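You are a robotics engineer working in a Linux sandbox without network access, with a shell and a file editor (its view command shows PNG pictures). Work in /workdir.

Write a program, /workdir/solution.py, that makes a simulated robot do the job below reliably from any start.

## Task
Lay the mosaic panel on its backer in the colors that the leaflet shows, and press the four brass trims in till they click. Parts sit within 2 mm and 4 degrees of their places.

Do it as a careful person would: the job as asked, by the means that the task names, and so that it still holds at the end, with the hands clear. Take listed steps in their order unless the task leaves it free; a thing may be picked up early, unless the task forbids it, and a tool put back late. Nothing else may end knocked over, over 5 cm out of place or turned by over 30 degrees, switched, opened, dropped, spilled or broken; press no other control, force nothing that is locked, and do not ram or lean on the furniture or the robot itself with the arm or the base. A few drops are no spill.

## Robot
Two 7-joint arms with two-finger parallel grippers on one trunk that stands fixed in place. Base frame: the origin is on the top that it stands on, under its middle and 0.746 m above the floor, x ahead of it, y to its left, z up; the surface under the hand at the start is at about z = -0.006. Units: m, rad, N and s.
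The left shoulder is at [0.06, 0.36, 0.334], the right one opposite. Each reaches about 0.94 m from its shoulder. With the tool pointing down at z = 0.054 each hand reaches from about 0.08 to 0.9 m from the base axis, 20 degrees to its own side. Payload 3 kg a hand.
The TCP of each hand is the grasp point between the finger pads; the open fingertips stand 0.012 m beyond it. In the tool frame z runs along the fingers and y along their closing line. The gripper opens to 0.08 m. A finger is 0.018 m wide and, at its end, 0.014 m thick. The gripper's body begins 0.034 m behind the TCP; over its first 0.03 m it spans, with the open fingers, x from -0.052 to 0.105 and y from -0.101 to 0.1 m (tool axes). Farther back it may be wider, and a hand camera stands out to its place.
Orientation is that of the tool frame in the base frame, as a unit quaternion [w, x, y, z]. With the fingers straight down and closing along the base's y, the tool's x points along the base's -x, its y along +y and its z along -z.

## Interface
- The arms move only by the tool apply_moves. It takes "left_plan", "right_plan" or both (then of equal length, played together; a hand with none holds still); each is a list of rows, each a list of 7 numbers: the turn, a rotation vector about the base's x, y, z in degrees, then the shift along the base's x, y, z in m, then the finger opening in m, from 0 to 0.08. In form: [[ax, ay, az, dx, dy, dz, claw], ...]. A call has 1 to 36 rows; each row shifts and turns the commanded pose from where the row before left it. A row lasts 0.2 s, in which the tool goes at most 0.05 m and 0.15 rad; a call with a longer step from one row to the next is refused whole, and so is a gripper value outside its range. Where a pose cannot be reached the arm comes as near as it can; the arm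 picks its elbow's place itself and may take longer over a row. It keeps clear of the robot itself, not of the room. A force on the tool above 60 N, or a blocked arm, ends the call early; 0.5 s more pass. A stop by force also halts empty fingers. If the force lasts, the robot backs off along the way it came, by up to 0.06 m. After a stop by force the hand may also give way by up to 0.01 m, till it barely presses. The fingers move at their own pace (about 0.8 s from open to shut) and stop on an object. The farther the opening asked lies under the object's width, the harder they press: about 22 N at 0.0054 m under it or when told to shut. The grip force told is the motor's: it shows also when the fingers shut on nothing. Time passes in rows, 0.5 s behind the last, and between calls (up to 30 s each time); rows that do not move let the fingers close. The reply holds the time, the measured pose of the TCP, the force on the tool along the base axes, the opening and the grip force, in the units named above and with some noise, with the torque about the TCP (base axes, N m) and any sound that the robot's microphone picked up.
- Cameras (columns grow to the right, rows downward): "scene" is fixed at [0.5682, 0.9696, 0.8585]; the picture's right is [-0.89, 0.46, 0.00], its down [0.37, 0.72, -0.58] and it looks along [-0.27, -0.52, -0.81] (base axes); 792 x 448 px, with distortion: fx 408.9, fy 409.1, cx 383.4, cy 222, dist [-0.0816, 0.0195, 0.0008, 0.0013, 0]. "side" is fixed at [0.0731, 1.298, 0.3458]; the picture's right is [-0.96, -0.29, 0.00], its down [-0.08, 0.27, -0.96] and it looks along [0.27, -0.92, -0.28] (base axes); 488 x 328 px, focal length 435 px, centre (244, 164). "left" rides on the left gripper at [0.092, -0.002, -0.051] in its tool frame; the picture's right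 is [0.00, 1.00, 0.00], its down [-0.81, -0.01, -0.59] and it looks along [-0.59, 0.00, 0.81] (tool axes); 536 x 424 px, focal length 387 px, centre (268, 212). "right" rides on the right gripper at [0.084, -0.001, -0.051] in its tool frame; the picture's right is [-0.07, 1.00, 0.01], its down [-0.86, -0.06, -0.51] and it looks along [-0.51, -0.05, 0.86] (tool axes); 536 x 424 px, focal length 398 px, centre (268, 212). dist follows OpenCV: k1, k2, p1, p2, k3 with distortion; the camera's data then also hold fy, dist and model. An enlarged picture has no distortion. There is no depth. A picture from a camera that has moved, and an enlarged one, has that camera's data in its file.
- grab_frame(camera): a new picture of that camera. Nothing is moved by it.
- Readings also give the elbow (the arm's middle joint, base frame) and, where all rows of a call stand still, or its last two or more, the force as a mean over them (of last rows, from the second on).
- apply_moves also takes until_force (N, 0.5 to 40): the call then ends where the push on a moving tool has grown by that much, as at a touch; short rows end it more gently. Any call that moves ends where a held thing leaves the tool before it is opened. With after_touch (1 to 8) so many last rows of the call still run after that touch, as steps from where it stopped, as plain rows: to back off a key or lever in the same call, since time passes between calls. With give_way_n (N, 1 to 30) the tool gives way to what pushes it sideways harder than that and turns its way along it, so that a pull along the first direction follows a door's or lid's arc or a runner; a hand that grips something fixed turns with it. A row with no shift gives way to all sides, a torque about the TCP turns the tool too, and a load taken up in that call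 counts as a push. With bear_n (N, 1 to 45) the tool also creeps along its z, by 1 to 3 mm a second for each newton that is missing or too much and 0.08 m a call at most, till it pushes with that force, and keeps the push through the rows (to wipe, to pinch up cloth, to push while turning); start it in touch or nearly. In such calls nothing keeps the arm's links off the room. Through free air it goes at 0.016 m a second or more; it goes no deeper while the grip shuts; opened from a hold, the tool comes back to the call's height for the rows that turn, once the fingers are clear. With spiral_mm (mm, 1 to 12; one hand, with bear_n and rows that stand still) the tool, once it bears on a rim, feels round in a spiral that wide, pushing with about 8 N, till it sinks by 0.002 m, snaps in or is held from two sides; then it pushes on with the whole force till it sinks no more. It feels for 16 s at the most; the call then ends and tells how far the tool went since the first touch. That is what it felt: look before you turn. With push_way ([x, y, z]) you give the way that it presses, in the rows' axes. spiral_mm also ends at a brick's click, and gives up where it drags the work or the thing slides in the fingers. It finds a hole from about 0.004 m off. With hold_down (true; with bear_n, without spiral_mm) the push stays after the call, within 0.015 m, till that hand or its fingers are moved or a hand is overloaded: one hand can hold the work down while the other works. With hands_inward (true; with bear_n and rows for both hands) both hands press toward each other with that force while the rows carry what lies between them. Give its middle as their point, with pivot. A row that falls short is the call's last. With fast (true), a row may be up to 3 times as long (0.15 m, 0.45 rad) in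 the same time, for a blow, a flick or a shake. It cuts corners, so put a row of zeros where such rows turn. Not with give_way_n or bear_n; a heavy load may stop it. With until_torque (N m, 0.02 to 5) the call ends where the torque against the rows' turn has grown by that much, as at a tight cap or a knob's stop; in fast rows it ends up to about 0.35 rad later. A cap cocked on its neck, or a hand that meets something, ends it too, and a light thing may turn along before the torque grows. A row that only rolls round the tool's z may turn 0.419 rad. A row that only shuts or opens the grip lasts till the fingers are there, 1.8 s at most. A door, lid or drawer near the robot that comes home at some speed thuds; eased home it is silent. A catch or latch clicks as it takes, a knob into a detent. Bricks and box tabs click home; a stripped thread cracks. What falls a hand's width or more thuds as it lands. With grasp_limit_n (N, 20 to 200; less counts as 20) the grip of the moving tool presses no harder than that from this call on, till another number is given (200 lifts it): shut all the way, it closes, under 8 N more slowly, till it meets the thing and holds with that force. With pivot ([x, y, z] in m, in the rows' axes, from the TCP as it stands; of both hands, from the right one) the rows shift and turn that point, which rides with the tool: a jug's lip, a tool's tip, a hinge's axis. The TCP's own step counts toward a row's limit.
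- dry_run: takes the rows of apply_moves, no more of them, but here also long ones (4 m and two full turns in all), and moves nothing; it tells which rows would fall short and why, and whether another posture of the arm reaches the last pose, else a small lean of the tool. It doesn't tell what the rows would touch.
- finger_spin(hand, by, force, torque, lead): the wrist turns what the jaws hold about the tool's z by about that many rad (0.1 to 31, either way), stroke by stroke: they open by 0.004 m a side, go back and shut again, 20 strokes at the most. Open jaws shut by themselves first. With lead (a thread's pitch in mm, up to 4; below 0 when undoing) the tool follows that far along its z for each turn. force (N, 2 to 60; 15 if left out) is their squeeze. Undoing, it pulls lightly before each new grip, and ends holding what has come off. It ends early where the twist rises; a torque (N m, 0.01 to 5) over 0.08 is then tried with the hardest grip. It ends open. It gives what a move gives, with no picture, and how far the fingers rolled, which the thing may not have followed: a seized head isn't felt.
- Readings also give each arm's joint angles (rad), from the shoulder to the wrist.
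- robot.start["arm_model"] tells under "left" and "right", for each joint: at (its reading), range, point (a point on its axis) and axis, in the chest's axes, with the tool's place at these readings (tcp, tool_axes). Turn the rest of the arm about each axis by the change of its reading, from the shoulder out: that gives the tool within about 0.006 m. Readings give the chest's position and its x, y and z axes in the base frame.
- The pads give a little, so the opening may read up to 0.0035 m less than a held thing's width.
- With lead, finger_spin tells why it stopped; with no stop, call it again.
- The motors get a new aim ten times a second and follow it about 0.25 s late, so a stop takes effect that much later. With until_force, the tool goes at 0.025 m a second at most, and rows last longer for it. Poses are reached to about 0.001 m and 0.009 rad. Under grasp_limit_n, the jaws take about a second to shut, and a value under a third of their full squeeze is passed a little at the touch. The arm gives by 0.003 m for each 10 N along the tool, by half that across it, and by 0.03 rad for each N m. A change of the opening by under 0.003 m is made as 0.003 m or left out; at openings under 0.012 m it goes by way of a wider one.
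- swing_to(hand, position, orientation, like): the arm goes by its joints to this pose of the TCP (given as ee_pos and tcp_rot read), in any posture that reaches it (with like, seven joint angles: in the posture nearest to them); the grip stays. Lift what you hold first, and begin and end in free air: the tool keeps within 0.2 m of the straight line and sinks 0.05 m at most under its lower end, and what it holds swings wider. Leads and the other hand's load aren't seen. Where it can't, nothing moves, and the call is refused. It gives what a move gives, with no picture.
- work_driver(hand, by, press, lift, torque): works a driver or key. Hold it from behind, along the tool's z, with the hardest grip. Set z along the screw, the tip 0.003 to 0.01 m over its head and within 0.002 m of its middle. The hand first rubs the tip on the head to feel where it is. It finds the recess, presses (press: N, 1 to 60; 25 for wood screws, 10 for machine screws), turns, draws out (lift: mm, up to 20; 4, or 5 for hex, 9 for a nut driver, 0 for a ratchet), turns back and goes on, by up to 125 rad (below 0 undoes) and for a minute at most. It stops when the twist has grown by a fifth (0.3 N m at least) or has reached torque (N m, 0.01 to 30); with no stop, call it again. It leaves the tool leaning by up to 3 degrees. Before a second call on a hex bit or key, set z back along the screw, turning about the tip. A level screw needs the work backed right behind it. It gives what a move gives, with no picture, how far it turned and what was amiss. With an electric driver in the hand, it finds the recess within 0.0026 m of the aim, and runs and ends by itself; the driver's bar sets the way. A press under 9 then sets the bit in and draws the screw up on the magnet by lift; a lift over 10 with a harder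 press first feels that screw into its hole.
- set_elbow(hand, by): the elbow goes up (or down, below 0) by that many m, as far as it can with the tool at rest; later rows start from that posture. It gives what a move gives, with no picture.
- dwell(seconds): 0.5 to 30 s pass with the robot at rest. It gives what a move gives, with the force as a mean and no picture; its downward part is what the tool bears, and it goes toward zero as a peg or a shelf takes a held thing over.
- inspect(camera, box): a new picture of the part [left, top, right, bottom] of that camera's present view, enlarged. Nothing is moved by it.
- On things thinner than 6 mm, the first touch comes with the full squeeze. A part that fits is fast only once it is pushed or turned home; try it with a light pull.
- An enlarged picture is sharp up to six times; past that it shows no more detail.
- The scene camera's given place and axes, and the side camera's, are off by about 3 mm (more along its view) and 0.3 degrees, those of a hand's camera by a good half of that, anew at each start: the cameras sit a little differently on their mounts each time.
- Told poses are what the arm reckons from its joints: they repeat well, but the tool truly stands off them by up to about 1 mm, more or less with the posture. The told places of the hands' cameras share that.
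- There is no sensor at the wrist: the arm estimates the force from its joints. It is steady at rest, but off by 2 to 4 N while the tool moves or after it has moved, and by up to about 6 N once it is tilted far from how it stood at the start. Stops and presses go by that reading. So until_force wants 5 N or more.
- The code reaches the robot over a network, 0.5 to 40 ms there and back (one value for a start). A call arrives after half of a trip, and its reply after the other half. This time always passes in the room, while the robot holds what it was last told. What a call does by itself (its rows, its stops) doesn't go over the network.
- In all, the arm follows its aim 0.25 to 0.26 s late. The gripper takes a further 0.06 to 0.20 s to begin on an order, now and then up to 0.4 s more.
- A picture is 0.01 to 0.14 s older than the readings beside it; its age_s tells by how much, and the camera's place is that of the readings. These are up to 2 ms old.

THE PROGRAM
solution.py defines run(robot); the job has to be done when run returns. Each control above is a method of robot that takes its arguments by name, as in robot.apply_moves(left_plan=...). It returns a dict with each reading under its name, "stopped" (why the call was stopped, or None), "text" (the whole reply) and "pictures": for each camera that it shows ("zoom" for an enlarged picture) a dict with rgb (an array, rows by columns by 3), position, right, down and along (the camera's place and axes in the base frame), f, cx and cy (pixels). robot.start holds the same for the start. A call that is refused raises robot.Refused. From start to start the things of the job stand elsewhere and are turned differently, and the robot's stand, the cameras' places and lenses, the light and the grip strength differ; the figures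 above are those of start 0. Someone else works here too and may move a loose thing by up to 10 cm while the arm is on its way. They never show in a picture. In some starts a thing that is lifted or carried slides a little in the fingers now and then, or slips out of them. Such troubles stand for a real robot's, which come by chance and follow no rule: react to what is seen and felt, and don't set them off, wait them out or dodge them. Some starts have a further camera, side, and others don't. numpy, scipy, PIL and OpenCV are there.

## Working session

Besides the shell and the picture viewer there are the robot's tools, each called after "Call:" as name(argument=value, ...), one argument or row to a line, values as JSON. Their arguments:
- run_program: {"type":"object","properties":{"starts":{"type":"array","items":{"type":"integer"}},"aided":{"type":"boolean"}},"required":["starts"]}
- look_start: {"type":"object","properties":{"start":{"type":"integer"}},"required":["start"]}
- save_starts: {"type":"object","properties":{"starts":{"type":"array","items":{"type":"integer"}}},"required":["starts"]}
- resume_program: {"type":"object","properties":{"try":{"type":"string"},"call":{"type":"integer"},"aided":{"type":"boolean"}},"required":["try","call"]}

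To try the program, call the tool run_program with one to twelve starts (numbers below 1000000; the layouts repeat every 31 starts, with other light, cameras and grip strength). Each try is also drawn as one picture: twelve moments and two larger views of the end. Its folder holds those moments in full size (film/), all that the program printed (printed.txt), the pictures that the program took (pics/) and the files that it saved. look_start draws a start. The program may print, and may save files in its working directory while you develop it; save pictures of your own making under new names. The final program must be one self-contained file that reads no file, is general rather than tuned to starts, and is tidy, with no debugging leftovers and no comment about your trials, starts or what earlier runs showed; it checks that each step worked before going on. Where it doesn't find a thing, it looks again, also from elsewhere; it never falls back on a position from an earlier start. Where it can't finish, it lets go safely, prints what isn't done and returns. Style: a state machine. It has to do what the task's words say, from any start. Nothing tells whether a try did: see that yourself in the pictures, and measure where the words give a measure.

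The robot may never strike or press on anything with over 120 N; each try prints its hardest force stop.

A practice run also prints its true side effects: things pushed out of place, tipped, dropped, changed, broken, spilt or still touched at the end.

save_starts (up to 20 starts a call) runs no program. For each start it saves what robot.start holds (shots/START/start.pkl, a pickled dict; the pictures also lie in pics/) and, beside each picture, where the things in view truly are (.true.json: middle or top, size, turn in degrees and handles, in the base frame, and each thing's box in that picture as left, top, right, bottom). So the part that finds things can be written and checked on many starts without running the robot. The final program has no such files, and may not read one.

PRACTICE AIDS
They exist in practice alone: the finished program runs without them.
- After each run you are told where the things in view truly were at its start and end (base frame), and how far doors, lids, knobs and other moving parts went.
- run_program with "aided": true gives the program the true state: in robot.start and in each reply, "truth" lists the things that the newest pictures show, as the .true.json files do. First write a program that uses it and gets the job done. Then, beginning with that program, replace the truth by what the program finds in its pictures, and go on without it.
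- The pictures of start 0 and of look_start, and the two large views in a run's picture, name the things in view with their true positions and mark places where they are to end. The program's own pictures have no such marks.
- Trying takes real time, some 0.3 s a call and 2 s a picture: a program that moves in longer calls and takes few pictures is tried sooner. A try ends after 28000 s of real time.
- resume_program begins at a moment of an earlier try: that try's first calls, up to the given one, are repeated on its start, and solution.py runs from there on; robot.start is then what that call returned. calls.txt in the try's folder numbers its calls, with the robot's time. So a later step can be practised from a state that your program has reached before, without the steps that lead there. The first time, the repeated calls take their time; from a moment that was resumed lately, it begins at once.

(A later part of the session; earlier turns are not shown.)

```bash
cd /workdir && cat src/a_base.py src/c_motion.py
```

```text
"""Lays the mosaic panel as its leaflet shows it and presses the four brass trims home.

The file has five parts: geometry, arm kinematics, vision, planning, and the
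state machine (class Job) that does the work. Units are m, rad, N and s.
"""
import itertools
import math
from collections import Counter
from contextlib import suppress
from dataclasses import dataclass, replace
from functools import cache, cached_property

import cv2
import numpy as np
from scipy import ndimage
from scipy.optimize import linear_sum_assignment
from scipy.sparse.csgraph import dijkstra
from scipy.spatial.transform import Rotation

MM = 1e-3
UP = np.array([0.0, 0.0, 1.0])
HANDS = ("left", "right")


# --------------------------------------------------------------------------
# Geometry
# --------------------------------------------------------------------------

def turn(vector):
    """Rotation matrix of a rotation vector."""
    return cv2.Rodrigues(np.asarray(vector, float))[0]


def turn_z(angle):
    c, s = np.cos(angle), np.sin(angle)
    return np.array([[c, -s, 0.0], [s, c, 0.0], [0.0, 0.0, 1.0]])


def turn_vector(rot):
    return Rotation.from_matrix(rot).as_rotvec()


def wrap(angle, period=2 * np.pi):
    return (angle + period / 2) % period - period / 2


@dataclass(frozen=True, eq=False)
class Pose:
    pos: np.ndarray
    rot: np.ndarray

    def __mul__(self, other):
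        return Pose(self.pos + self.rot @ other.pos, self.rot @ other.rot)

    def inverse(self):
        return Pose(-self.rot.T @ self.pos, self.rot.T)

    def to_world(self, points):
        return np.asarray(points) @ self.rot.T + self.pos

    def to_local(self, points):
        return (np.asarray(points) - self.pos) @ self.rot

    def shifted(self, by):
        return Pose(self.pos + by, self.rot)

    def raised(self, by):
        return self.shifted(by * UP)

    def nudged(self, step):
        """Shifted by step[:3] and turned by step[3:6], both in its own axes."""
        return self * Pose(np.asarray(step[:3], float), turn(step[3:6]))

    @property
    def yaw(self):
        return float(np.arctan2(self.rot[1, 0], self.rot[0, 0]))

    @property
    def tilt(self):
        return float(np.arccos(min(1.0, abs(self.rot[2, 2]))))


def flat_pose(x, y, z, yaw):
    return Pose(np.array([x, y, z], float), turn_z(yaw))


def tool_pose(pos, yaw, lean=0.0):
    """Fingers down, the camera's side facing yaw; lean tips the wrist toward that side."""
    return Pose(np.asarray(pos, float), turn_z(yaw) @ turn([0, lean, 0]) @ np.diag([1.0, -1.0, -1.0]))


def grid(pose, half_x, half_y, step):
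    """Points that cover a rectangle in the pose's x-y plane; rows run along y, columns along x."""
    nx, ny = int(half_x / step), int(half_y / step)
    x, y = np.meshgrid(np.arange(-nx, nx + 1) * step, np.arange(-ny, ny + 1) * step)
    return pose.to_world(np.stack([x, y, 0 * x], -1))


CORNERS = np.array(list(itertools.product((-0.5, 0.5), repeat=3)))


@dataclass(frozen=True, eq=False)
class Box:
    """A cuboid about its middle: x is its length, y its width, z its height."""
    pose: Pose
    size: np.ndarray

    def corners(self):
        return self.pose.to_world(CORNERS * self.size)

    def grown(self, margin):
        return Box(self.pose, self.size + 2 * np.asarray(margin))

    def shifted(self, by):
        return Box(self.pose.shifted(by), self.size)

    def rolled(self, quarters):
        """The same cuboid with its axes turned by an odd number of quarter turns about its length."""
        return Box(self.pose.nudged([0, 0, 0, quarters * np.pi / 2, 0, 0]), self.size[[0, 2, 1]])

    def levelled(self):
        return Box(flat_pose(*self.pose.pos, self.pose.yaw), self.size)

    @cached_property
    def radius(self):
        return math.hypot(*self.size[:2]) / 2

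    @property
    def top(self):
        return float(self.corners()[:, 2].max())

    @property
    def bottom(self):
        return float(self.corners()[:, 2].min())

    def gap(self, other):
        """Clearance between two level boxes seen from above (below 0: they overlap)."""
        axes = np.hstack([self.pose.rot[:2, :2], other.pose.rot[:2, :2]])
        halves = np.concatenate([self.size[:2], other.size[:2]]) / 2
        return float((np.abs((other.pose.pos - self.pose.pos)[:2] @ axes) - halves @ np.abs(axes.T @ axes)).max())

    def contains(self, points):
        return np.all(np.abs(self.pose.to_local(points)) < self.size / 2, -1)

    def hides(self, eye, points):
        """Which of the points lie in or behind the box as seen from the eye."""
        start = self.pose.to_local(eye)
        way = self.pose.to_local(points) - start + 1e-12
        t1, t2 = (-self.size / 2 - start) / way, (self.size / 2 - start) / way
        enter, leave = np.minimum(t1, t2).max(-1), np.maximum(t1, t2).min(-1)
        return (enter < leave) & (enter < 1) & (leave > 0)


# The camera mast between the arms, as balls (x, y, z, radius).
MAST_BALLS = np.array([[0, 0, 0.03, 0.056], [0.042, 0, 0.095, 0.04], [-0.07, 0, 0.1, 0.05]]
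                      + [[-0.1 * z, 0, z, 0.022] for z in np.arange(0.13, 0.9, 0.05)])
STAND_TOP, STAND_SLOPE, STAND_RECESS = 0.31, 0.45, 0.032    # outline that covers a leaflet stand, front or back
NEIGHBOURS_TOP = 0.19                                       # covers the things of the jobs on either side
PASSING_HEIGHT = 0.038                                      # over the table: clears the finished panel
GIVE = 0.33 * MM                                            # of the arm, for each newton
PARKED = np.array([-1.3, -0.2, 0.0, 2.0, 0.0, 1.34, -1.3])


class Setback(Exception):
    """A step did not work out; the state machine looks again and tries anew."""


class OutOfReach(Setback):
    """An arm cannot go where it was meant to."""


def shortest_way(nodes, passable):
    """The postures on the quickest way from the first node to the second, or None."""
    cost = np.abs(nodes[:, None] - nodes).max(2) + 0.6
    verdict = cache(lambda a, b: passable(nodes[a], nodes[b]))
    while True:
        distance, before = dijkstra(cost, indices=0, return_predecessors=True)
        if np.isinf(distance[1]):
            return None
        way = [1]
        while way[0] != 0:
            way.insert(0, int(before[way[0]]))
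        blocked = next((leg for leg in itertools.pairwise(way) if not verdict(*leg)), None)
        if blocked is None:
            return nodes[way[1:]]
        cost[blocked] = np.inf


class Room:
    """What the arms must keep clear of: the table, the stands behind the work, other jobs, the robot."""

    def __init__(self):
        self.table = 0.0                          # its height
        self.foot_y, self.foot_x = np.array([-1.0, 1.0]), np.array([0.4, 0.4])
        self.ends = (0.0, 0.0)                    # of this job's place along the table; beyond them the arms stay high

    def along(self, points):
        """How far along the table points lie."""
        way = np.array([self.foot_x[-1] - self.foot_x[0], self.foot_y[-1] - self.foot_y[0], 0])
        return points @ way / np.linalg.norm(way)

    def inside(self, points):
        """How far points lie from the nearer end of this job's place (below 0: beyond it)."""
        along = self.along(points)
        return np.minimum(along - self.ends[0], self.ends[1] - along)

    def foot(self, y):
        """How far ahead the stands begin."""
        return np.interp(y, self.foot_y, self.foot_x)

    def stand_gap(self, box):
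        """How far before the stands a box lies."""
        x, y, _ = box.corners().T
        return float((self.foot(y) - x).min())

    def clearance(self, model, q, load, other, other_q):
        """Room to spare for each posture in q, with a load in the hand and the other arm in posture other_q."""
        centres, radii = model.balls(q, load)
        x, y, z = centres[..., 0], centres[..., 1], centres[..., 2] - self.table
        ahead = self.foot(y) + np.minimum(STAND_SLOPE * z, STAND_RECESS) - x
        spare = (np.minimum.reduce([np.maximum(ahead, z - STAND_TOP), np.where(radii > 0, z - 0.022, np.inf),
                                    np.maximum(self.inside(centres), z - NEIGHBOURS_TOP)]) - radii).min(1)
        other_centres, other_radii = other.balls(other_q, None)
        fixed = np.vstack([np.c_[other_centres[0], other_radii], MAST_BALLS])
        feet = np.vstack([model.foot_balls(), other.foot_balls()])
        for balls, first, margin in ((fixed, 0, 0.012), (feet, 11, 0)):
            mine = centres[:, first:]
            squared = (mine ** 2).sum(2)[..., None] - 2 * mine @ balls[:, :3].T + (balls[:, :3] ** 2).sum(1)
            gaps = np.sqrt(np.abs(squared)) - radii[first:, None] - balls[:, 3]
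            spare = np.minimum(spare, gaps.min((1, 2)) - margin)
        gaps = np.linalg.norm(centres[:, 17:, None] - centres[:, None, :6], axis=3) - radii[17:, None] - radii[:6]
        return np.minimum(spare, gaps.min((1, 2)) - 0.012)


class Arm:
    """Moves one arm and keeps its newest readings."""

    def __init__(self, robot, name, room):
        start = robot.start
        chest = Pose(np.array(start["chest position"]), np.array(start["chest axes"]).T)
        self.robot, self.name, self.room = robot, name, room
        self.model = ArmModel(start["arm_model"][name], chest)
        self.other = None
        self.reply = start
        self.opening = FULL_OPEN
        self.load = None                              # the held part as a box in the tool frame
        self.camera = self.pose.inverse() * camera_pose(start["pictures"][name])
        self.mount = Pose(np.zeros(3), np.eye(3))     # the camera's true pose in its told one
        self.clicked = False                          # a click was heard since this was last reset
        self.barred = np.zeros((0, 7))                # postures that the arm could not get to

    @property
    def pose(self):
        w, x, y, z = self.reply[self.name + "_tcp_rot"]
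        return Pose(np.array(self.reply[self.name + "_ee_pos"]), Rotation.from_quat([x, y, z, w]).as_matrix())

    @property
    def joints(self):
        return np.array(self.reply[self.name + "_joint angles"])

    @property
    def width(self):
        return self.reply[self.name + "_gripper_width"]

    @property
    def tip(self):
        """The height of the fingertips."""
        return float(self.pose.to_world(TIP * UP)[2])

    def clearance(self, q, other_q=PARKED):
        return self.room.clearance(self.model, q, self.load, self.other.model, other_q)

    def postures(self, poses, margin=0.0):
        """The postures at the last of some nearby poses from which all are reached, and their strain."""
        q = self.model.postures(poses[0])
        strain = np.zeros(len(q))
        for pose in poses:
            if len(q):
                q, reached = self.model.solve(pose.pos, pose.rot, q)
                barred = (np.abs(q[:, None] - self.barred).max(2) < 0.12).any(1)
                free = reached & ~barred & (self.clearance(q) > margin)
                q, strain = q[free], np.maximum(strain, self.model.strain(q))[free]
        return q, strain

    def vantage(self, point, distance, yaw, lean):
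        """The postures that turn the camera on a point, and their strain."""
        tool = tool_pose(point, yaw, lean)
        return self.postures([tool.shifted(point - (tool * self.camera).to_world([0, -0.12 * distance, distance]))])

    def snap(self):
        self.play(self.rows())
        picture = self.robot.grab_frame(camera=self.name)["pictures"][self.name]
        return View(picture, self.mount, [box.grown(3 * MM) for box in finger_boxes(self.pose, self.width)])

    def take(self, reply):
        self.reply = reply
        self.clicked |= any(word in str(reply.get("heard")) for word in ("click", "snap"))
        return reply["stopped"]

    # Straight moves

    def play(self, rows, **options):
        rows = [[float(v) for v in row] for row in rows]
        for first in range(0, len(rows), 36):
            if self.take(self.robot.apply_moves(**{self.name + "_plan": rows[first:first + 36]}, **options)):
                break
        return self.reply["stopped"]

    def rows(self, shift=(0, 0, 0), speed=0.15):
        count = max(1, int(np.ceil(np.linalg.norm(shift) / (0.2 * speed))))
        return [[0, 0, 0, *np.divide(shift, count), self.opening]] * count

    def rise(self, by):
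        self.play(self.rows(by * UP))

    def advance(self, by):
        """Move along the fingers."""
        self.play(self.rows(by * self.pose.rot[:, 2], speed=0.05))

    def roll(self, vector, point):
        """Turn the hand slowly by a rotation vector about a point."""
        self.play([[*np.degrees(vector) / 12, 0, 0, 0, self.opening]] * 12, pivot=(point - self.pose.pos).tolist())

    def rise_to(self, tip):
        """Bring the fingertips to a height; after a touch the arm is sprung, so it may take a second step."""
        for _ in range(3):
            if abs(tip - self.tip) > 0.55 * MM:
                self.rise(tip - self.tip)

    def sink(self, lowest):
        """Feel down with the fingertips to a height; tells whether the hand met something on the way."""
        return bool(self.play(self.rows((lowest - self.tip) * UP, speed=0.01), until_force=6))

    def touch(self, lowest):
        """Feel down till the hand meets something; gives the height of the fingertips there."""
        if not self.sink(lowest):
            raise Setback("the fingers felt nothing under them")
        return self.tip

    def press(self, force):
        """From a touch on, press harder by that force."""
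        self.play(self.rows(-force * GIVE * UP, speed=0.01))

    def set_fingers(self, opening):
        if opening != self.opening:
            self.opening = float(min(opening, FULL_OPEN))
            self.play(self.rows())

    # Moves by the joints

    def passable(self, start, goal):
        """Whether the direct swing between two postures is free and passes over all that lies on the table."""
        q = np.linspace(start, goal, 3 + int(np.abs(goal - start).max() / 0.05))
        _, _, pos, rot = self.model.forward(q)
        low_points = np.vstack([FINGER_TIPS, self.load.corners()]) if self.load else FINGER_TIPS
        lowest = pos[:, 2] + (rot[:, 2] @ low_points.T).min(1)
        from_ends = np.linalg.norm(pos[:, None] - pos[[0, -1]], axis=2) + 0.05 * np.linalg.norm(
            rot[:, None, :, 0] - rot[[0, -1], :, 0], axis=2)
        floor = np.minimum(self.room.table + PASSING_HEIGHT, (lowest[[0, -1]] - 3 * MM + 0.3 * from_ends).min(1))
        if np.any(lowest < floor) or rot[:, 2, 2].max() > -0.6:
            return False
        spare = self.clearance(q, self.other.joints)
        return bool(np.all(spare > min(0, spare[0] - MM, spare[-1] - MM) + np.minimum(0.06 * from_ends.min(1), 0.012)))

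    def steps_from(self, q, toward, chance):
        """Random postures not far from those in q, with the hand about upright; an empty hand tends upward."""
        along, twist, follow, stray = chance.uniform(0, 1, (4, len(q), 1))
        seeds = q + 0.6 * along * (toward - q) + twist * chance.normal(0, 0.4, q.shape)
        pos, (_, _, ahead, rot) = self.model.forward(q)[2], self.model.forward(seeds)
        pos += follow * (ahead - pos) + 0.12 * stray * chance.normal(0 if self.load else UP, 1, pos.shape)
        pos[:, 2] = np.maximum(pos[:, 2], self.room.table + PASSING_HEIGHT + 0.035)
        upright = np.array([tool_pose(UP, Pose(UP, facing).yaw).rot for facing in rot])
        return self.model.solve(pos, upright, seeds, rounds=6, margin=0.06)[0]

    def detours(self, goal):
        """Sets of postures by way of which goal is reached: random trees grow from both ends till they meet."""
        trees, chance = [[[self.joints]], [[goal]]], np.random.default_rng(len(self.barred))
        for _ in range(120):
            trees.sort(key=len)
            ends, far_ends = (np.array([branch[-1] for branch in tree]) for tree in trees)
            roots = chance.integers(len(ends), size=20)
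            steps = self.steps_from(ends[roots], chance.choice(far_ends, 20), chance)
            for root, q, spare in zip(roots, steps, self.clearance(steps, self.other.joints)):
                if spare > 0.01 and self.passable(ends[root], q):
                    trees[0].append(trees[0][root] + [q])
                    far = np.linalg.norm(far_ends - q, axis=1).argmin()
                    if self.passable(q, far_ends[far]):
                        yield trees[0][-1][1:] + trees[1][far][1:]

    def way_to(self, goal):
        """Postures that lead to goal by free swings, or None."""
        if self.passable(self.joints, goal):
            return [goal]
        stops = [q for detour in itertools.islice(self.detours(goal), 6) for q in detour]
        return shortest_way(np.array([self.joints, goal, *stops]), self.passable)

    def swing(self, goal, splits=3):
        """Swing straight in the joints, in legs short enough for swing_to. Tells whether the arm got there."""
        start, pose = self.joints, self.model.pose_at(goal)
        pos = self.model.forward(np.linspace(start, goal, 9))[2]
        if np.linalg.norm(pos - np.linspace(pos[0], pos[-1], 9), axis=1).max() < 0.12:
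            x, y, z, w = Rotation.from_matrix(pose.rot).as_quat().tolist()
            with suppress(self.robot.Refused):
                if self.take(self.robot.swing_to(hand=self.name, position=pose.pos.tolist(),
                                                 orientation=[w, x, y, z], like=goal.tolist())):
                    raise Setback(self.reply["stopped"])
                return True
        return splits > 0 and self.swing((start + goal) / 2, splits - 1) and self.swing(goal, splits - 1)

    def travel(self, goal):
        way = self.way_to(goal)
        if way is None or not all(map(self.swing, way)):
            self.barred = np.vstack([self.barred, goal])
            raise OutOfReach("there is no free way for the arm")

    def park(self):
        if np.abs(self.joints - PARKED).max() > 0.2:
            self.travel(PARKED)

    def go(self, goal):
        """Travel with the other arm out of the way."""
        self.other.park()
        self.travel(goal)

    def posture(self, pose, like):
        """The posture at a pose that is like the given one."""
        q, reached = self.model.solve(pose.pos, pose.rot, like, margin=0.01)
        if not reached[0] or self.clearance(q)[0] < -3 * MM:
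            raise OutOfReach("the hand has no room there")
        return q[0]

    def aim(self, pose, like):
        self.go(self.posture(pose, like))
```

```bash
cd /workdir && cat src/d_kit.py src/g_plan.py
```

```text
# --------------------------------------------------------------------------
# The kit. These are its proportions; its scale is measured on the backer.
# The backer's frame lies under its middle: x runs along the rows, y away from the red mark.
# --------------------------------------------------------------------------

SIZES = {"short tile": (48, 23, 10), "medium tile": (73, 23, 10), "long tile": (98, 23, 10),
         "short trim": (131, 12, 16), "long trim": (259, 12, 16)}
SIZES = {kind: np.array(size) * MM for kind, size in SIZES.items()}
TILES = [kind for kind in SIZES if kind.endswith("tile")]
PLATE = np.array([275, 179, 12]) * MM
FIELD = np.array([231, 135]) * MM                 # the area of the tiles' pockets
ROWS, ROW_PITCH, CHANNEL, JOINT = 5, 27 * MM, 16 * MM, 4 * MM
RIB_THICK, RIB_CREST, RIB_WALL, RIB_HIGH = 3 * MM, 0.4 * MM, 1.6 * MM, 4 * MM
BEVEL, MARK = 0.5 * MM, 84 * MM

# Red, green and blue of the parts as shares of the backer's grey, and of the leaflet's inks as shares of its paper.
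TINTS = {"white": (1.5, 1.5, 1.5), "black": (0.6, 0.6, 0.62), "brown": (0.97, 0.76, 0.65),
         "green": (0.7, 0.95, 0.73), "brass": (1.35, 1.1, 0.48)}
INKS = {"white": (0.92, 0.91, 0.86), "black": (0.22, 0.22, 0.23), "brown": (0.46, 0.28, 0.2),
        "green": (0.23, 0.43, 0.23)}


@dataclass(eq=False)
class Slot:
    """A place on the backer and what belongs in it."""
    kind: str
    colour: str
    x: float
    y: float
    yaw: float
    step: int
    filled: bool = False

    def __str__(self):
        return f"{self.colour} {self.kind} of step {self.step}"

    @property
    def box(self):
        """Its part as it is to lie, in the backer's frame."""
        return Box(flat_pose(self.x, self.y, PLATE[2] + SIZES[self.kind][2] / 2, self.yaw), SIZES[self.kind])


@dataclass(eq=False)
class Part:
    """A loose tile or trim."""
    kind: str
    box: Box
    colour: str = ""
    stray: bool = False           # it lies on its side, or on something other than the table
    tint: np.ndarray | None = None
    score: float = 0.0            # how clearly it was seen

    @property
    def on_side(self):
        return self.box.size.argmin() != SIZES[self.kind].argmin()

    def fits(self, slot):
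        return (self.kind, self.colour) == (slot.kind, slot.colour)


@dataclass(frozen=True, eq=False)
class Backer:
    pose: Pose
    scale: float

    @property
    def box(self):
        size = (PLATE + RIB_HIGH * UP) * self.scale
        return Box(self.pose * flat_pose(0, 0, size[2] / 2, 0), size)

    def to_world(self, points):
        return self.pose.to_world(np.multiply(points, self.scale))

    def changed(self, by):
        """Shifted by by[:3] in its own axes, turned by by[3] and grown by the share by[4]."""
        return Backer(self.pose * flat_pose(*by[:4]), self.scale * (1 + by[4]))

    def face(self):
        """Points that cover the top of the plate."""
        return self.to_world(grid(flat_pose(0, 0, PLATE[2], 0), *PLATE[:2] / 2 - MM, 4 * MM))

    def ring(self, outside):
        """Points round the plate, that far outside it."""
        corners = (PLATE / 2 + outside) * [[1, 1, 0], [-1, 1, 0], [-1, -1, 0], [1, -1, 0]]
        return self.to_world(np.linspace(corners, np.roll(corners, 1, 0), 30) + PLATE[2] * UP)

    def seat(self, slot):
        """The slot's part as it is to lie."""
        box = slot.box
        return Box(self.pose * Pose(box.pose.pos * self.scale, box.pose.rot), box.size * self.scale)


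def make_slots(rows):
    """The leaflet's steps: the rows from the far one to the red mark, the short trims, the long trims."""
    slots = []
    for number, row in enumerate(rows):
        x = -FIELD[0] / 2
        for kind, colour in row:
            pitch = SIZES[kind][0] + JOINT
            slots.append(Slot(kind, colour, x + pitch / 2, (ROWS // 2 - number) * ROW_PITCH, 0.0, number + 2))
            x += pitch
    x, y = (FIELD + CHANNEL) / 2
    slots += [Slot("short trim", "brass", side * x, 0.0, np.pi / 2, ROWS + 2) for side in (-1, 1)]
    slots += [Slot("long trim", "brass", 0.0, side * y, 0.0, ROWS + 3) for side in (-1, 1)]
    return slots


def rib_lines(slots):
    """The middle lines of the ribs, as pairs of (x, y) in the backer's frame."""
    x, y = FIELD / 2
    out_x, out_y = FIELD / 2 + CHANNEL
    lines = [((-x, at), (x, at)) for at in np.linspace(-y, y, ROWS + 1)]
    for side in (-1, 1):
        lines += [((-out_x, side * out_y), (out_x, side * out_y)),
                  ((side * x, -y), (side * x, y)), ((side * out_x, -y), (side * out_x, y))]
    for slot in slots:
        end = slot.x + (SIZES[slot.kind][0] + JOINT) / 2
        if slot.kind in TILES and end < x - JOINT:
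            lines.append(((end, slot.y - ROW_PITCH / 2), (end, slot.y + ROW_PITCH / 2)))
    return np.array(lines)


# --------------------------------------------------------------------------
# Planning: which part goes in next, and what has to be moved for it
# --------------------------------------------------------------------------

HOVER = 21 * MM                   # the hand pauses this far over its work
PLAY = 3 * MM                     # between an open finger and the part
SPACING = 24 * MM                 # round a part that is put down
LEANS = np.radians([0, -20, 18, -28])
ALL_ROUND = np.radians(np.arange(0, 360, 45))
TIPPING = np.radians(29)          # a tile that leans this far on its edge falls onto its face


@dataclass(frozen=True, eq=False)
class Move:
    """An arm takes a part to a goal on the table or in a slot, or drags a part or (with no part) the backer."""
    arm: Arm
    part: Part | None
    grip: Pose                    # the tool in the frame of the thing's box
    goal: Box
    start: np.ndarray             # the posture over the thing
    end: np.ndarray               # the posture over the goal
    cost: float
    slot: Slot | None = None
    drags: bool = False
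    opening: float = 0.0          # of the fingers while they drag
    tips: bool = False            # the part is tipped over at the goal
    then: "Move | None" = None    # the other arm takes the part over at the goal


def grip_pose(box, yaw, lean=0.0, along=0.0, side=0):
    """The tool in a box's frame, with the fingertips at the box's top. With a side, only one open finger is there."""
    tips = tool_pose([along, 0, (box.size[2] + FINGER_WIDE * abs(np.sin(lean))) / 2], yaw, lean)
    return tips.nudged([0, 0, 0, -0.09 * side, 0, 0]) * flat_pose(0, side * (FULL_OPEN + FINGER_THICK) / 2, -TIP, 0)


def square_grips(box, along=0.0):
    return [grip_pose(box, yaw, along=along) for yaw in (0, np.pi)]


def grip_span(box, grip):
    return float(np.abs(grip.rot[:, 1]) @ box.size)


def finger_room(box, grip):
    """The patch of table that the open fingers need."""
    size = np.array([FINGER_WIDE + 0.04 * np.sin(grip.tilt), grip_span(box, grip) + 2 * (PLAY + FINGER_THICK), 0])
    return Box(box.pose * flat_pose(*grip.pos, grip.yaw), size).grown(1.5 * MM)


def half_turns(box):
    return [box, Box(box.pose * flat_pose(0, 0, 0, np.pi), box.size)]


def sweep(box, goal):
    way = goal.pose.pos - box.pose.pos
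    count = int(np.linalg.norm(way) / 0.01) + 1
    return [box.shifted(way * step / count) for step in range(1, count + 1)]


def meets(box, others, margin=0.0):
    return any(box.gap(other) < margin for other in others
               if math.dist(box.pose.pos[:2], other.pose.pos[:2]) < box.radius + other.radius + 2 * margin)


def easiest(moves):
    return min(filter(None, moves), key=lambda move: move.cost, default=None)


class Planner:
    """Finds the next move for the things as they lie now."""

    def __init__(self, arms, backer, laid, parts, bench):
        self.arms, self.backer, self.laid, self.parts, self.bench = arms, backer, laid, parts, bench
        self.room = arms[0].room
        self.known = {}

    def reach(self, arm, tool):
        """The postures from which an arm can come down to a pose, and their strain."""
        key = (arm, *np.round(tool.pos, 3), *np.round(tool.rot, 2).flat)
            self.known[key] = arm.postures([tool.raised(-4 * MM), tool.raised(HOVER)], MM)

    def can_grip(self, arm, box):
        return any(len(self.reach(arm, way.pose * grip_pose(box, 0))[0]) for way in half_turns(box))

    def layers(self, slot, backer):
        """The arms that can lay a part into the slot."""
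        return [arm for arm in self.arms if self.can_grip(arm, backer.seat(slot))]

    def link(self, arm, part, grip, goal, **more):
        """The move that brings a part or the backer to a goal in the easiest postures, or None."""
        pose = (part or self.backer).box.pose
        starts, start_strain = self.reach(arm, (Pose(pose.pos, goal.pose.rot) if more.get("drags") else pose) * grip)
        ends, end_strain = self.reach(arm, goal.pose * grip) if len(starts) else (starts, start_strain)
        if not len(ends):
            return None
        apart = np.abs(starts[:, None] - ends).max(2)
        cost = (start_strain + 0.2 * np.abs(starts - arm.joints).max(1))[:, None] + end_strain + 0.6 * apart
        i, j = np.unravel_index(cost.argmin(), cost.shape)
        if more.get("drags") and apart[i, j] > 0.9:
            return None
        return Move(arm, part, grip, goal, starts[i], ends[j], cost[i, j], **more)

    def links(self, arms, part, grips, goals, **more):
        return filter(None, (self.link(arm, part, grip, goal, **more)
                             for goal in goals for arm in arms for grip in grips))

    def best(self, part, grips, goals, **more):
        return easiest(self.links(self.arms, part, grips, goals, **more))

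    def others(self, part):
        return [self.backer.box] + [other.box for other in self.parts if other is not part]

    def next_move(self, slots):
        """The next move toward filling one of these slots."""
        ready = [slot for slot in slots if self.layers(slot, self.backer)]
        if not ready:
            return self.first_step(lambda: self.slides(slots))
        pairs = [(part, slot) for slot in ready for part in self.parts if part.fits(slot)]
        if not pairs:
            raise Setback(f"no {ready[0]} is to be seen")
        moves = [self.best(part, square_grips(part.box), half_turns(self.backer.seat(slot)), slot=slot)
                 for part, slot in pairs if not meets(finger_room(part.box, grip_pose(part.box, 0)), self.others(part))]
        return easiest(moves) or self.first_step(
            lambda: (way for part, slot in pairs for way in self.shifts(part, self.layers(slot, self.backer), [])))

    # Parts that have fallen onto other things

    def hold(self, part, grip):
        """How far the open fingers get down beside a part, from its top."""
        solids = self.others(part) + self.laid
        pads = finger_boxes(part.box.pose * grip, grip_span(part.box, grip) + 2 * PLAY)[:2]
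        return min(pad.bottom - max([self.room.table] + [box.top for box in solids if box.gap(pad) < PLAY])
                   for pad in pads)

    def rescues(self, part, slots):
        """What can be done with a stray part, the best first: nudge it home, right it, lift it off, or shove it."""
        box, flat = part.box, part.box.levelled()
        for slot in filter(part.fits, slots):
            for seat in half_turns(self.backer.seat(slot)):
                if np.abs(seat.corners() - box.corners()).max() < 5.5 * MM and not part.on_side:
                    yield self.press_on(part, seat, slot)
        if part.on_side and box.bottom < self.room.table + MM:
            yield easiest(itertools.islice(self.tippings(part), 12) if part.kind in TILES else self.hand_overs(part))
        lifts = (move for hold in (5, 3, 1.8) for move, _ in self.carries(part, self.arms, [], hold * MM))
        yield next(lifts, None)
        ways = 14 * MM * np.vstack([flat.pose.rot.T[:2], -flat.pose.rot.T[:2]])
        for way in sorted(ways, key=lambda way: way @ box.pose.rot[:, 2]):
            yield self.press_on(part, flat.shifted(way))

    def tippings(self, part):
        """Moves that stand a tile where the hand has room to tip it over, toward the y of the goal."""
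        for spot in self.spots(part, [], part.box.size):
            for goal in half_turns(spot):
                if meets(Box(goal.pose * flat_pose(0, 0.1, 0, 0), np.array([0.09, 0.08, 0])), self.others(part)):
                    continue
                for move in self.links(self.arms, part, square_grips(part.box), [goal], tips=True):
                    tipped = (goal.pose.nudged([0, 0.02, 0, -TIPPING, 0, 0]) * move.grip).raised(HOVER)
                    with suppress(OutOfReach):
                        move.arm.posture(tipped, move.end)
                        yield move

    def hand_overs(self, part):
        """Moves that right a trim: one hand holds it up, the other takes it by its other two faces."""
        box, along = part.box, 0.042
        meeting = 0.3, np.clip(self.bench.pose.pos[1], -0.16, 0.16), self.room.table + 0.14
        spots = list(itertools.islice(self.spots(part, [], box.rolled(1).size), 0, 90, 9))
        for end, side, heading in itertools.product((-1, 1), (-1, 1), ALL_ROUND):
            held = Box(flat_pose(*meeting, heading).nudged([0, 0, 0, side * np.pi / 4, 0, 0]), box.size)
            upright = replace(part, box=held.rolled(-side))
            grips = [grip for grip in square_grips(box, end * along) if self.hold(part, grip) > 9 * MM]
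            for give in self.links(self.arms, part, grips, [held]):
                for take in self.links([give.arm.other], upright, square_grips(upright.box, -end * along),
                                       [way for spot in spots for way in half_turns(spot)]):
                    if take.arm.clearance(take.start, give.end)[0] > 0:
                        yield replace(give, then=take, cost=give.cost + take.cost)

    # Making room. A way is a move with the patches of table that have to be free for it.

    def first_step(self, ways):
        """The first move of the least blocked way. As a last resort, what is dragged pushes the blockers along."""
        for spare in range(5):
            if move := self.unblock(ways(), spare, [], []):
                return move
        for move, _ in ways():
            if move.drags:
                return move
        raise Setback("there is no room to get at the next part or its place")

    def blockers(self, part, patches):
        return tuple(other for other in self.parts if other is not part and meets(other.box, patches))

    def unblock(self, ways, spare, keep_free, waiting):
        """The first move of the first of the ways for which no more than spare other parts have to be moved."""
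        tried = set()
        for move, patches in ways:
            blockers = self.blockers(move.part, patches)
            if not blockers:
                return move
            if len(blockers) <= spare and blockers not in tried and not set(blockers) & set(waiting):
                tried.add(blockers)
                steps = [self.unblock(self.shifts(part, self.arms, keep_free + patches), spare - len(blockers),
                                      keep_free + patches, [*waiting, move.part]) for part in blockers]
                if all(steps):
                    return steps[0]
        return None

    def shifts(self, part, takers, keep_free):
        """Ways to bring a part to where one of the takers can grip it squarely."""
        yield from self.carries(part, takers, keep_free)
        yield from self.drags(part, takers, keep_free)
        for crowd in (1, 2):
            yield from itertools.islice(self.carries(part, takers, keep_free, crowd=crowd), 3)

    def spots(self, part, keep_free, size, crowd=0):
        """Places on the table for a part, as boxes of that size, the nearest first; crowd other parts lie there now."""
        points = grid(self.bench.pose, *self.bench.size[:2] / 2, 0.02).reshape(-1, 3)
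        fixed = [self.backer.box] + [Box(flat_pose(*arm.model.shoulder, 0), np.full(3, 0.17)) for arm in self.arms]
        for point in sorted(points, key=lambda point: np.linalg.norm(point - part.box.pose.pos)):
            for yaw in (0, np.pi / 2):
                box = Box(Pose(point + size[2] / 2 * UP, turn_z(self.backer.pose.yaw + yaw)), size)
                inside = np.abs(self.bench.pose.to_local(box.corners()))[:, :2] < self.bench.size[:2] / 2
                if (inside.all() and self.room.stand_gap(box) > 0.05 and self.room.inside(box.corners()).min() > 0.08
                        and not meets(box, fixed, SPACING) and not meets(box, keep_free, 6 * MM)
                        and len(self.blockers(part, [box.grown(SPACING)])) == crowd):
                    yield box

    def resting_places(self, arm):
        """Free spots where an arm can lay down what it holds, each with the posture over it."""
        held = Part("", Box(arm.pose * arm.load.pose, arm.load.size))
        for spot in self.spots(held, [], held.box.size):
            for goal in half_turns(spot):
                for q in arm.postures([(goal.pose * arm.load.pose.inverse()).raised(by) for by in (0, HOVER)])[0][:1]:
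                    yield goal, q

    def carries(self, part, takers, keep_free, hold=0.0, crowd=0):
        box = part.box
        alongs = np.array([0, 0.5, -0.5, 1, -1]) * (box.size[0] / 2 - 0.012)
        spots = None
        for lean, along in itertools.product(LEANS, alongs):
            by_the_ends = along == 0 and box.size[0] + 2 * PLAY < FULL_OPEN
            for yaw in (0, np.pi / 2) if by_the_ends else (0,):
                grips = [grip_pose(box, way, lean, along) for way in (yaw, yaw + np.pi)]
                patches = [finger_room(box, grip) for grip in grips]
                hindered = self.hold(part, grips[0]) < hold if part.stray else meets(self.backer.box, patches)
                if hindered or not self.best(part, grips, [box]):
                    continue
                spots = spots or list(self.spots(part, keep_free, box.size, crowd))
                moves = (self.best(part, grips, half_turns(spot)) for spot in spots
                         if any(self.can_grip(arm, spot) for arm in takers))
                if move := easiest(itertools.islice(filter(None, moves), 8)):
                    yield move, [*patches, move.goal.grown(SPACING)]

    def press_on(self, part, goal, slot=None):
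        """The move that drags a part or the backer to a goal under the fingertips, or None."""
        for side, along, lean in itertools.product((0, 1, -1), (0, 0.3, -0.3), LEANS) if part else [(0, 0, 0)]:
            grips = [grip_pose(goal, yaw, lean, along * goal.size[0], side) for yaw in ALL_ROUND]
            if move := self.best(part, grips, [goal], slot=slot, drags=True, opening=abs(side) * FULL_OPEN):
                return move
        return None

    def drags(self, part, takers, keep_free):
        box = part.box
        outside = max(0.0, self.bench.gap(Box(box.pose, 0 * UP)))
        for distance, heading in itertools.product((0.012, 0.025, 0.04, 0.06, 0.09, 0.12, 0.16, 0.2), ALL_ROUND):
            goal = box.shifted(distance * turn_z(box.pose.yaw + heading)[:, 0])
            patches = [*sweep(box, goal), finger_room(goal, grip_pose(goal, 0)).grown(4 * MM)]
            if (meets(self.backer.box, patches, 2 * MM) or meets(goal, keep_free, 6 * MM)
                    or self.room.stand_gap(goal) < 0.02 or self.bench.gap(Box(goal.pose, 0 * UP)) > outside):
                continue
            arms = takers if any(self.can_grip(arm, box) for arm in takers) else self.arms
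            if any(self.can_grip(arm, goal) for arm in arms) and (move := self.press_on(part, goal)):
                yield move, patches

    def slides(self, slots):
        """Ways to slide the backer so that the hand has room over the slots: over all, else over one."""
        ways = sorted(itertools.product(np.arange(-7, 8) * 0.01, np.arange(-3, 4) * 0.02, [0]), key=np.linalg.norm)
        for enough, way in itertools.product((all, any), np.array(ways[1:])):
            stops = [Backer(self.backer.pose.shifted(way * (1 + more / np.linalg.norm(way))), self.backer.scale)
                     for more in (0, 5 * MM)]
            goal = stops[1].box
            if (self.room.stand_gap(goal) > min(5 * MM, self.room.stand_gap(self.backer.box))
                    and enough(all(self.layers(slot, stop) for stop in stops) for slot in slots)
                    and (move := self.press_on(None, goal))):
                yield move, [patch.grown(2 * MM) for patch in sweep(self.backer.box, goal)]

    def slides_by(self, way):
        """Ways to slide the backer by most of a way."""
        for share in (0.85, 0.7, 0.5, 0.3):
            goal = self.backer.box.shifted(share * way)
            if self.room.stand_gap(goal) > 5 * MM and (move := self.press_on(None, goal)):
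                yield move, []
```

```bash
cd /workdir && cat dbg.py dbg_side.py lg.sh build.sh; ls runs | tail -8
```

```text
# ---- development hook ----
import pickle, time as _time
np.set_printoptions(precision=4, suppress=True, linewidth=200)
_REC, _JOB, _SW, _SAY, _N, _TRUTH = [], [], [], [], [0], [None]
_STOP = 25
_DROP = 0.0
_LIMIT = 4000
def _t():
    return max(a.reply["time_s"] for a in _JOB[0].arms)
_F = open("log.txt", "w", buffering=1)
_print = print
def print(*a):
    _print(*a, file=_F)
    if not str(a[0])[0].isdigit() and not str(a[0]).startswith(" "): _SAY.append(("%.0f " % _t() + " ".join(map(str, a)))[:60])
def _log(*a):
    print("   ", *a)
def _wrap(owner, name, after):
    f = owner[name] if isinstance(owner, dict) else getattr(owner, name)
    def g(*a, **k):
        r = f(*a, **k); after(r, *a, **k); return r
    g.__name__ = name
    if isinstance(owner, dict): owner[name] = g
    else: setattr(owner, name, g)
def _pp(p): return (p.pos.copy(), p.rot.copy())
def _bx(b): return (*_pp(b.pose), b.size.copy())
def _snap(v, arm):
    j = _JOB[0]
    v.n = len(_REC)
    _REC.append(dict(state=_JOB[1], hand=arm.name, rgb=v.rgb.astype(np.uint8), told=_pp(v.told), pose=_pp(v.pose), f=v.focal, c=v.centre,
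                     blockers=[_bx(b) for b in v.blockers], tool=_pp(arm.pose), load=arm.load and _bx(arm.load), t=_t(),
                     backer=j.backer and (*_pp(j.backer.pose), j.backer.scale), filled=[s.filled for s in j.slots],
                     slot=j.move and j.move.slot and j.slots.index(j.move.slot), part=j.move and j.move.part and _bx(j.move.part.box),
                     mat_tint=j.mat_tint, truth=_TRUTH[0], asks=[]))
_wrap(Arm, "snap", _snap)
def _take(r, arm, reply):
    if reply.get("heard") or (r and "as much as was asked" not in str(r)): _log("heard", reply.get("heard"), "| stopped", str(r)[:70])
_wrap(Arm, "take", _take)
_wrap(Arm, "touch", lambda r, arm, low: _log("touch %.1f over table, %.1f over lowest" % ((r - arm.room.table) / MM, (r - low) / MM)))
def _fb(r, view, backer, *a):
    _log("#%d backer %.2f d" % (view.n, r[1]), ((r[0].pose.pos - backer.pose.pos) / MM).round(1), "%.2f deg" % np.degrees(wrap(r[0].pose.yaw - backer.pose.yaw)))
_wrap(globals(), "fit_backer", lambda *a: _JOB[1] in ("place", "find") or _fb(*a))
_wrap(globals(), "locate_backer", _fb)
def _fx(r, view, box, *a):
    _log("#%d box %.2f d" % (view.n, r[1]), (box.pose.to_local(r[0].pose.pos) / MM).round(1), np.degrees(turn_vector(box.pose.rot.T @ r[0].pose.rot)).round(1))
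_wrap(globals(), "fit_box", lambda r, views, *a: _JOB[1] in ("pick", "drag") and _fx(r, views[0], *a))
_wrap(globals(), "fit_held", _fx)
def _fs(r, views, greys, size, colour, middle, radius, seats, possible):
    j = _JOB[0]; solids = [j.backer.box.shifted(-RIB_HIGH * UP), *j.laid(), *(part.box for part in j.parts)]
    _REC[-1]["asks"].append(dict(views=[v.n for v in views], greys=greys, size=size, colour=colour, middle=middle, radius=radius, solids=[_bx(b) for b in solids]))
    b = r[0]
    _log("#%d stray" % views[-1].n, colour, "%.0f %.2f" % (size[0] / MM, r[1]), b and ((b.pose.pos - middle[2] * UP).round(3), "yaw %.0f tilt %.0f h %.0f" % (np.degrees(b.pose.yaw), np.degrees(b.pose.tilt), b.size[2] / MM)))
    for t in _TRUTH[0] or []:
        if colour in t["name"] and abs(max(t["size"]) - size[0]) < 0.008 and np.linalg.norm(t["centre"] - middle) < 0.15: _log("  true", (t["centre"] - middle[2] * UP).round(3), t["yaw"], t["tilt"])
_wrap(globals(), "find_stray", _fs)
_wrap(Job, "check_grip", lambda r, j: _JOB[1] == "pick" and _log("width %.1f" % ((j.move.arm.width - grip_span(j.move.goal, j.move.grip)) / MM)))
def _lift(r, j, box):
    a = j.move.arm
    if "trim" in j.move.part.kind: _log("lifted along %.3f width %.1f" % (j.move.grip.pos[0], a.width / MM), "F", np.round(a.reply[a.name + "_ft_force"], 1), "T", np.round(a.reply[a.name + "_torque"], 2))
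_wrap(Job, "lift", _lift)
def _state(name):
    f = getattr(Job, name)
    def g(j):
        _JOB[:] = [j, name]
        print("%6.1f %s" % (_t(), name)) if name not in ("choose", "search") else None
        t = _time.process_time()
        if name == "let_go":
            _N[0] += 1
            if _N[0] >= _STOP or _t() > _LIMIT: j.setbacks = 99
        try: r = f(j)
        except Setback:
            if name == "choose": _dump(j, "stuck.pkl")
            raise
        if name == "choose" and j.move:
            m = j.move; box = m.part.box if m.part else j.backer.box
            print("%6.1f CHOOSE" % _t(), m.arm.name, r.__name__, m.slot, m.part and m.part.kind, box.pose.pos[:2].round(3), (m.goal.pose.pos - box.pose.pos)[:2].round(3),
                  "lean %.0f cost %.1f cpu %.1f" % (np.degrees(m.grip.tilt), m.cost, _time.process_time() - t))
        if name == "gauge":
            _log("backer", j.backer.pose.pos, "%.2f deg scale %.4f" % (np.degrees(j.backer.pose.yaw), j.backer.scale), [(a.mount.pos / MM).round(1) for a in j.arms])
        if name == "survey":
            _log("parts %d of %d, cpu %.1f" % (len(j.parts), len(j.open_slots()), _time.process_time() - t))
            if len(j.open_slots()) == 19 and not hasattr(j, "_lay"):
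                j._lay = 1; _dump(j, "lay.pkl")
        return r
    g.__name__ = name
    setattr(Job, name, g)
def _dump(j, name):
    pickle.dump(dict(foot=(j.room.foot_y, j.room.foot_x), backer=(*j.backer.pose.pos, j.backer.pose.yaw, j.backer.scale), filled=[s.filled for s in j.slots], ends=j.room.ends, bench=j.bench.pose.pos,
                     parts=[(p.kind, p.colour, *p.box.pose.pos, p.box.pose.yaw) for p in j.parts]), open(name, "wb"))
for _n in "clear find scout gauge survey search regain choose pick fish put drag shove tip_over hand_over place seat latch inspect let_go finish".split():
    if hasattr(Job, _n): _state(_n)
class _Robot:
    def __init__(s, r): s._r = r; s.rng = np.random.default_rng(int(r.start["pictures"]["scene"]["rgb"].sum())); s.load = None; s.n = 0
    def __getattr__(s, n): return getattr(s._r, n)
    def grab_frame(s, **k):
        r = s._r.grab_frame(**k); _TRUTH[0] = r.get("truth"); return r
    def swing_to(s, **k):
        j = _JOB[0]; arm = j.arms[HANDS.index(k["hand"])]; q0 = arm.joints
        drop = False
        if _DROP and arm.load and arm.load is not s.load and _JOB[1] in ("place", "put") and not j.move.part.stray and j.setbacks == 0 and np.linalg.norm((j.move.goal.pose.pos - k["position"])[:2]) < 0.03:
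            s.load = arm.load
            if drop := s.rng.uniform() < _DROP:
                q = k["like"] + (q0 - k["like"]) * s.rng.uniform(0.1, 0.85) ** 2; p = arm.model.pose_at(q); x, y, z, w = Rotation.from_matrix(p.rot).as_quat().tolist()
                k.update(position=p.pos.tolist(), orientation=[w, x, y, z], like=q.tolist())
        e = dict(t=_t(), q0=q0, other=arm.other.joints, **k); _SW.append(e)
        try:
            r = s._r.swing_to(**k)
        except s._r.Refused as x:
            e["refused"] = str(x); _log("REFUSED", k["hand"], np.round(k["position"], 3), np.round(k["like"], 2), str(x)[:100]); raise
        e["q1"] = np.array(r[k["hand"] + "_joint angles"]); e["text"] = r["text"]
        if drop:
            s._r.apply_moves(**{k["hand"] + "_plan": [[0, 0, 0, 0, 0, 0, min(0.08, arm.width + 0.004)]]})
            r = dict(s._r.apply_moves(**{k["hand"] + "_plan": [[0, 0, 0, 0, 0, 0, 0]]})); r["stopped"] = "injected drop"
        return r
def run(robot):
    try:
        Job(_Robot(robot)).run()
    finally:
        for e in _REC: e["rgb"] = cv2.imencode(".png", e["rgb"])[1]
        pickle.dump(_REC, open("rec.pkl", "wb")); pickle.dump(_SW, open("sw.pkl", "wb"))
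        _print(len(_SAY), "; ".join(_SAY[-3:]))

_TODO = ["short trim", "long trim", "long tile"]
_UPV = [None]
def _roll(m): return m.then.goal.pose.rot @ m.then.part.box.pose.rot.T @ m.goal.pose.rot @ m.part.box.pose.rot.T
_ho = Planner.hand_overs
def _ho2(pl, part):
    M = list(_ho(pl, part))
    F = [m for m in M if _UPV[0] is not None and (_roll(m) @ _UPV[0])[2] < -0.5]
    _log("hand_overs", len(M), "upside down", len(F))
    return F or M
Planner.hand_overs = _ho2
_choose = Job.choose
def choose(j):
    if list(map(float, j.robot.start["left_ee_pos"])) not in [[0.555, 0.0223, 0.3171], [0.0685, 0.7795, 0.2999]]: return _choose(j)
    if j.slots[0].kind in TILES:
        j.slots = j.slots[15:] + j.slots[:15]
    if all(s.filled for s in j.slots[:4]): return j.finish
    if _TODO and not j.missing() and not any(p.stray for p in j.parts):
        kind = _TODO.pop(0)
        pl = Planner(j.arms, j.backer, j.laid(), j.parts, j.bench)
        j.move = easiest(m for p in j.parts if p.kind == kind for m in _ho(pl, p))
        if j.move:
            j.move.part.stray = j.move.then.part.stray = True
            _UPV[0] = _roll(j.move) @ UP
            print("%6.1f FORCE" % _t(), kind, j.move.arm.name, j.move.part.box.pose.pos.round(3), [bool(m.grip.rot[0,0]*m.grip.pos[0]>0) for m in (j.move, j.move.then)])
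            return j.fish
    return _choose(j)
Job.choose = choose
def _adv(r, arm, by):
    _log("advanced", arm.name, arm.pose.pos.round(4), "F", np.round(arm.reply[arm.name + "_ft_force"], 1), "w", arm.width, arm.reply["text"][:0])
    if by > 0:
        m = _JOB[0].move.then; _log("  wanted", (m.part.box.pose * m.grip * flat_pose(0, 0, 0.75 * m.part.box.size[2], 0)).pos.round(4)); arm.snap(); arm.other.snap()
_wrap(Arm, "advance", _adv)
#!/bin/bash
# usage: lg.sh run [from] [to]  -- compact log
awk -v a=${2:-0} -v b=${3:-99999} '{ if ($1 ~ /^[0-9]+\.[0-9]$/) t=$1; if (t+0>=a && t+0<=b) print }' runs/$1/log.txt | grep -v "REFUSED\| regain$\| let_go$\| pick$\| place$\| seat$\| put$\| drag$\| fish$\| shove$" | sed 's/array(//; s/  */ /g' | cut -c1-130
#!/bin/bash
# usage: build.sh [drop rate] [stop]
cd /workdir; cat src/*.py dbg.py | sed "s/^_DROP = .*/_DROP = ${1:-0.0}/; s/^_STOP = .*/_STOP = ${2:-25}/" > solution.py; python -c "import solution"; python -m pyflakes solution.py 2>/dev/null | head
029_start3
030_start1
030_start2
030_start3
030_start6
030_start7
030_start8
030_start9
```

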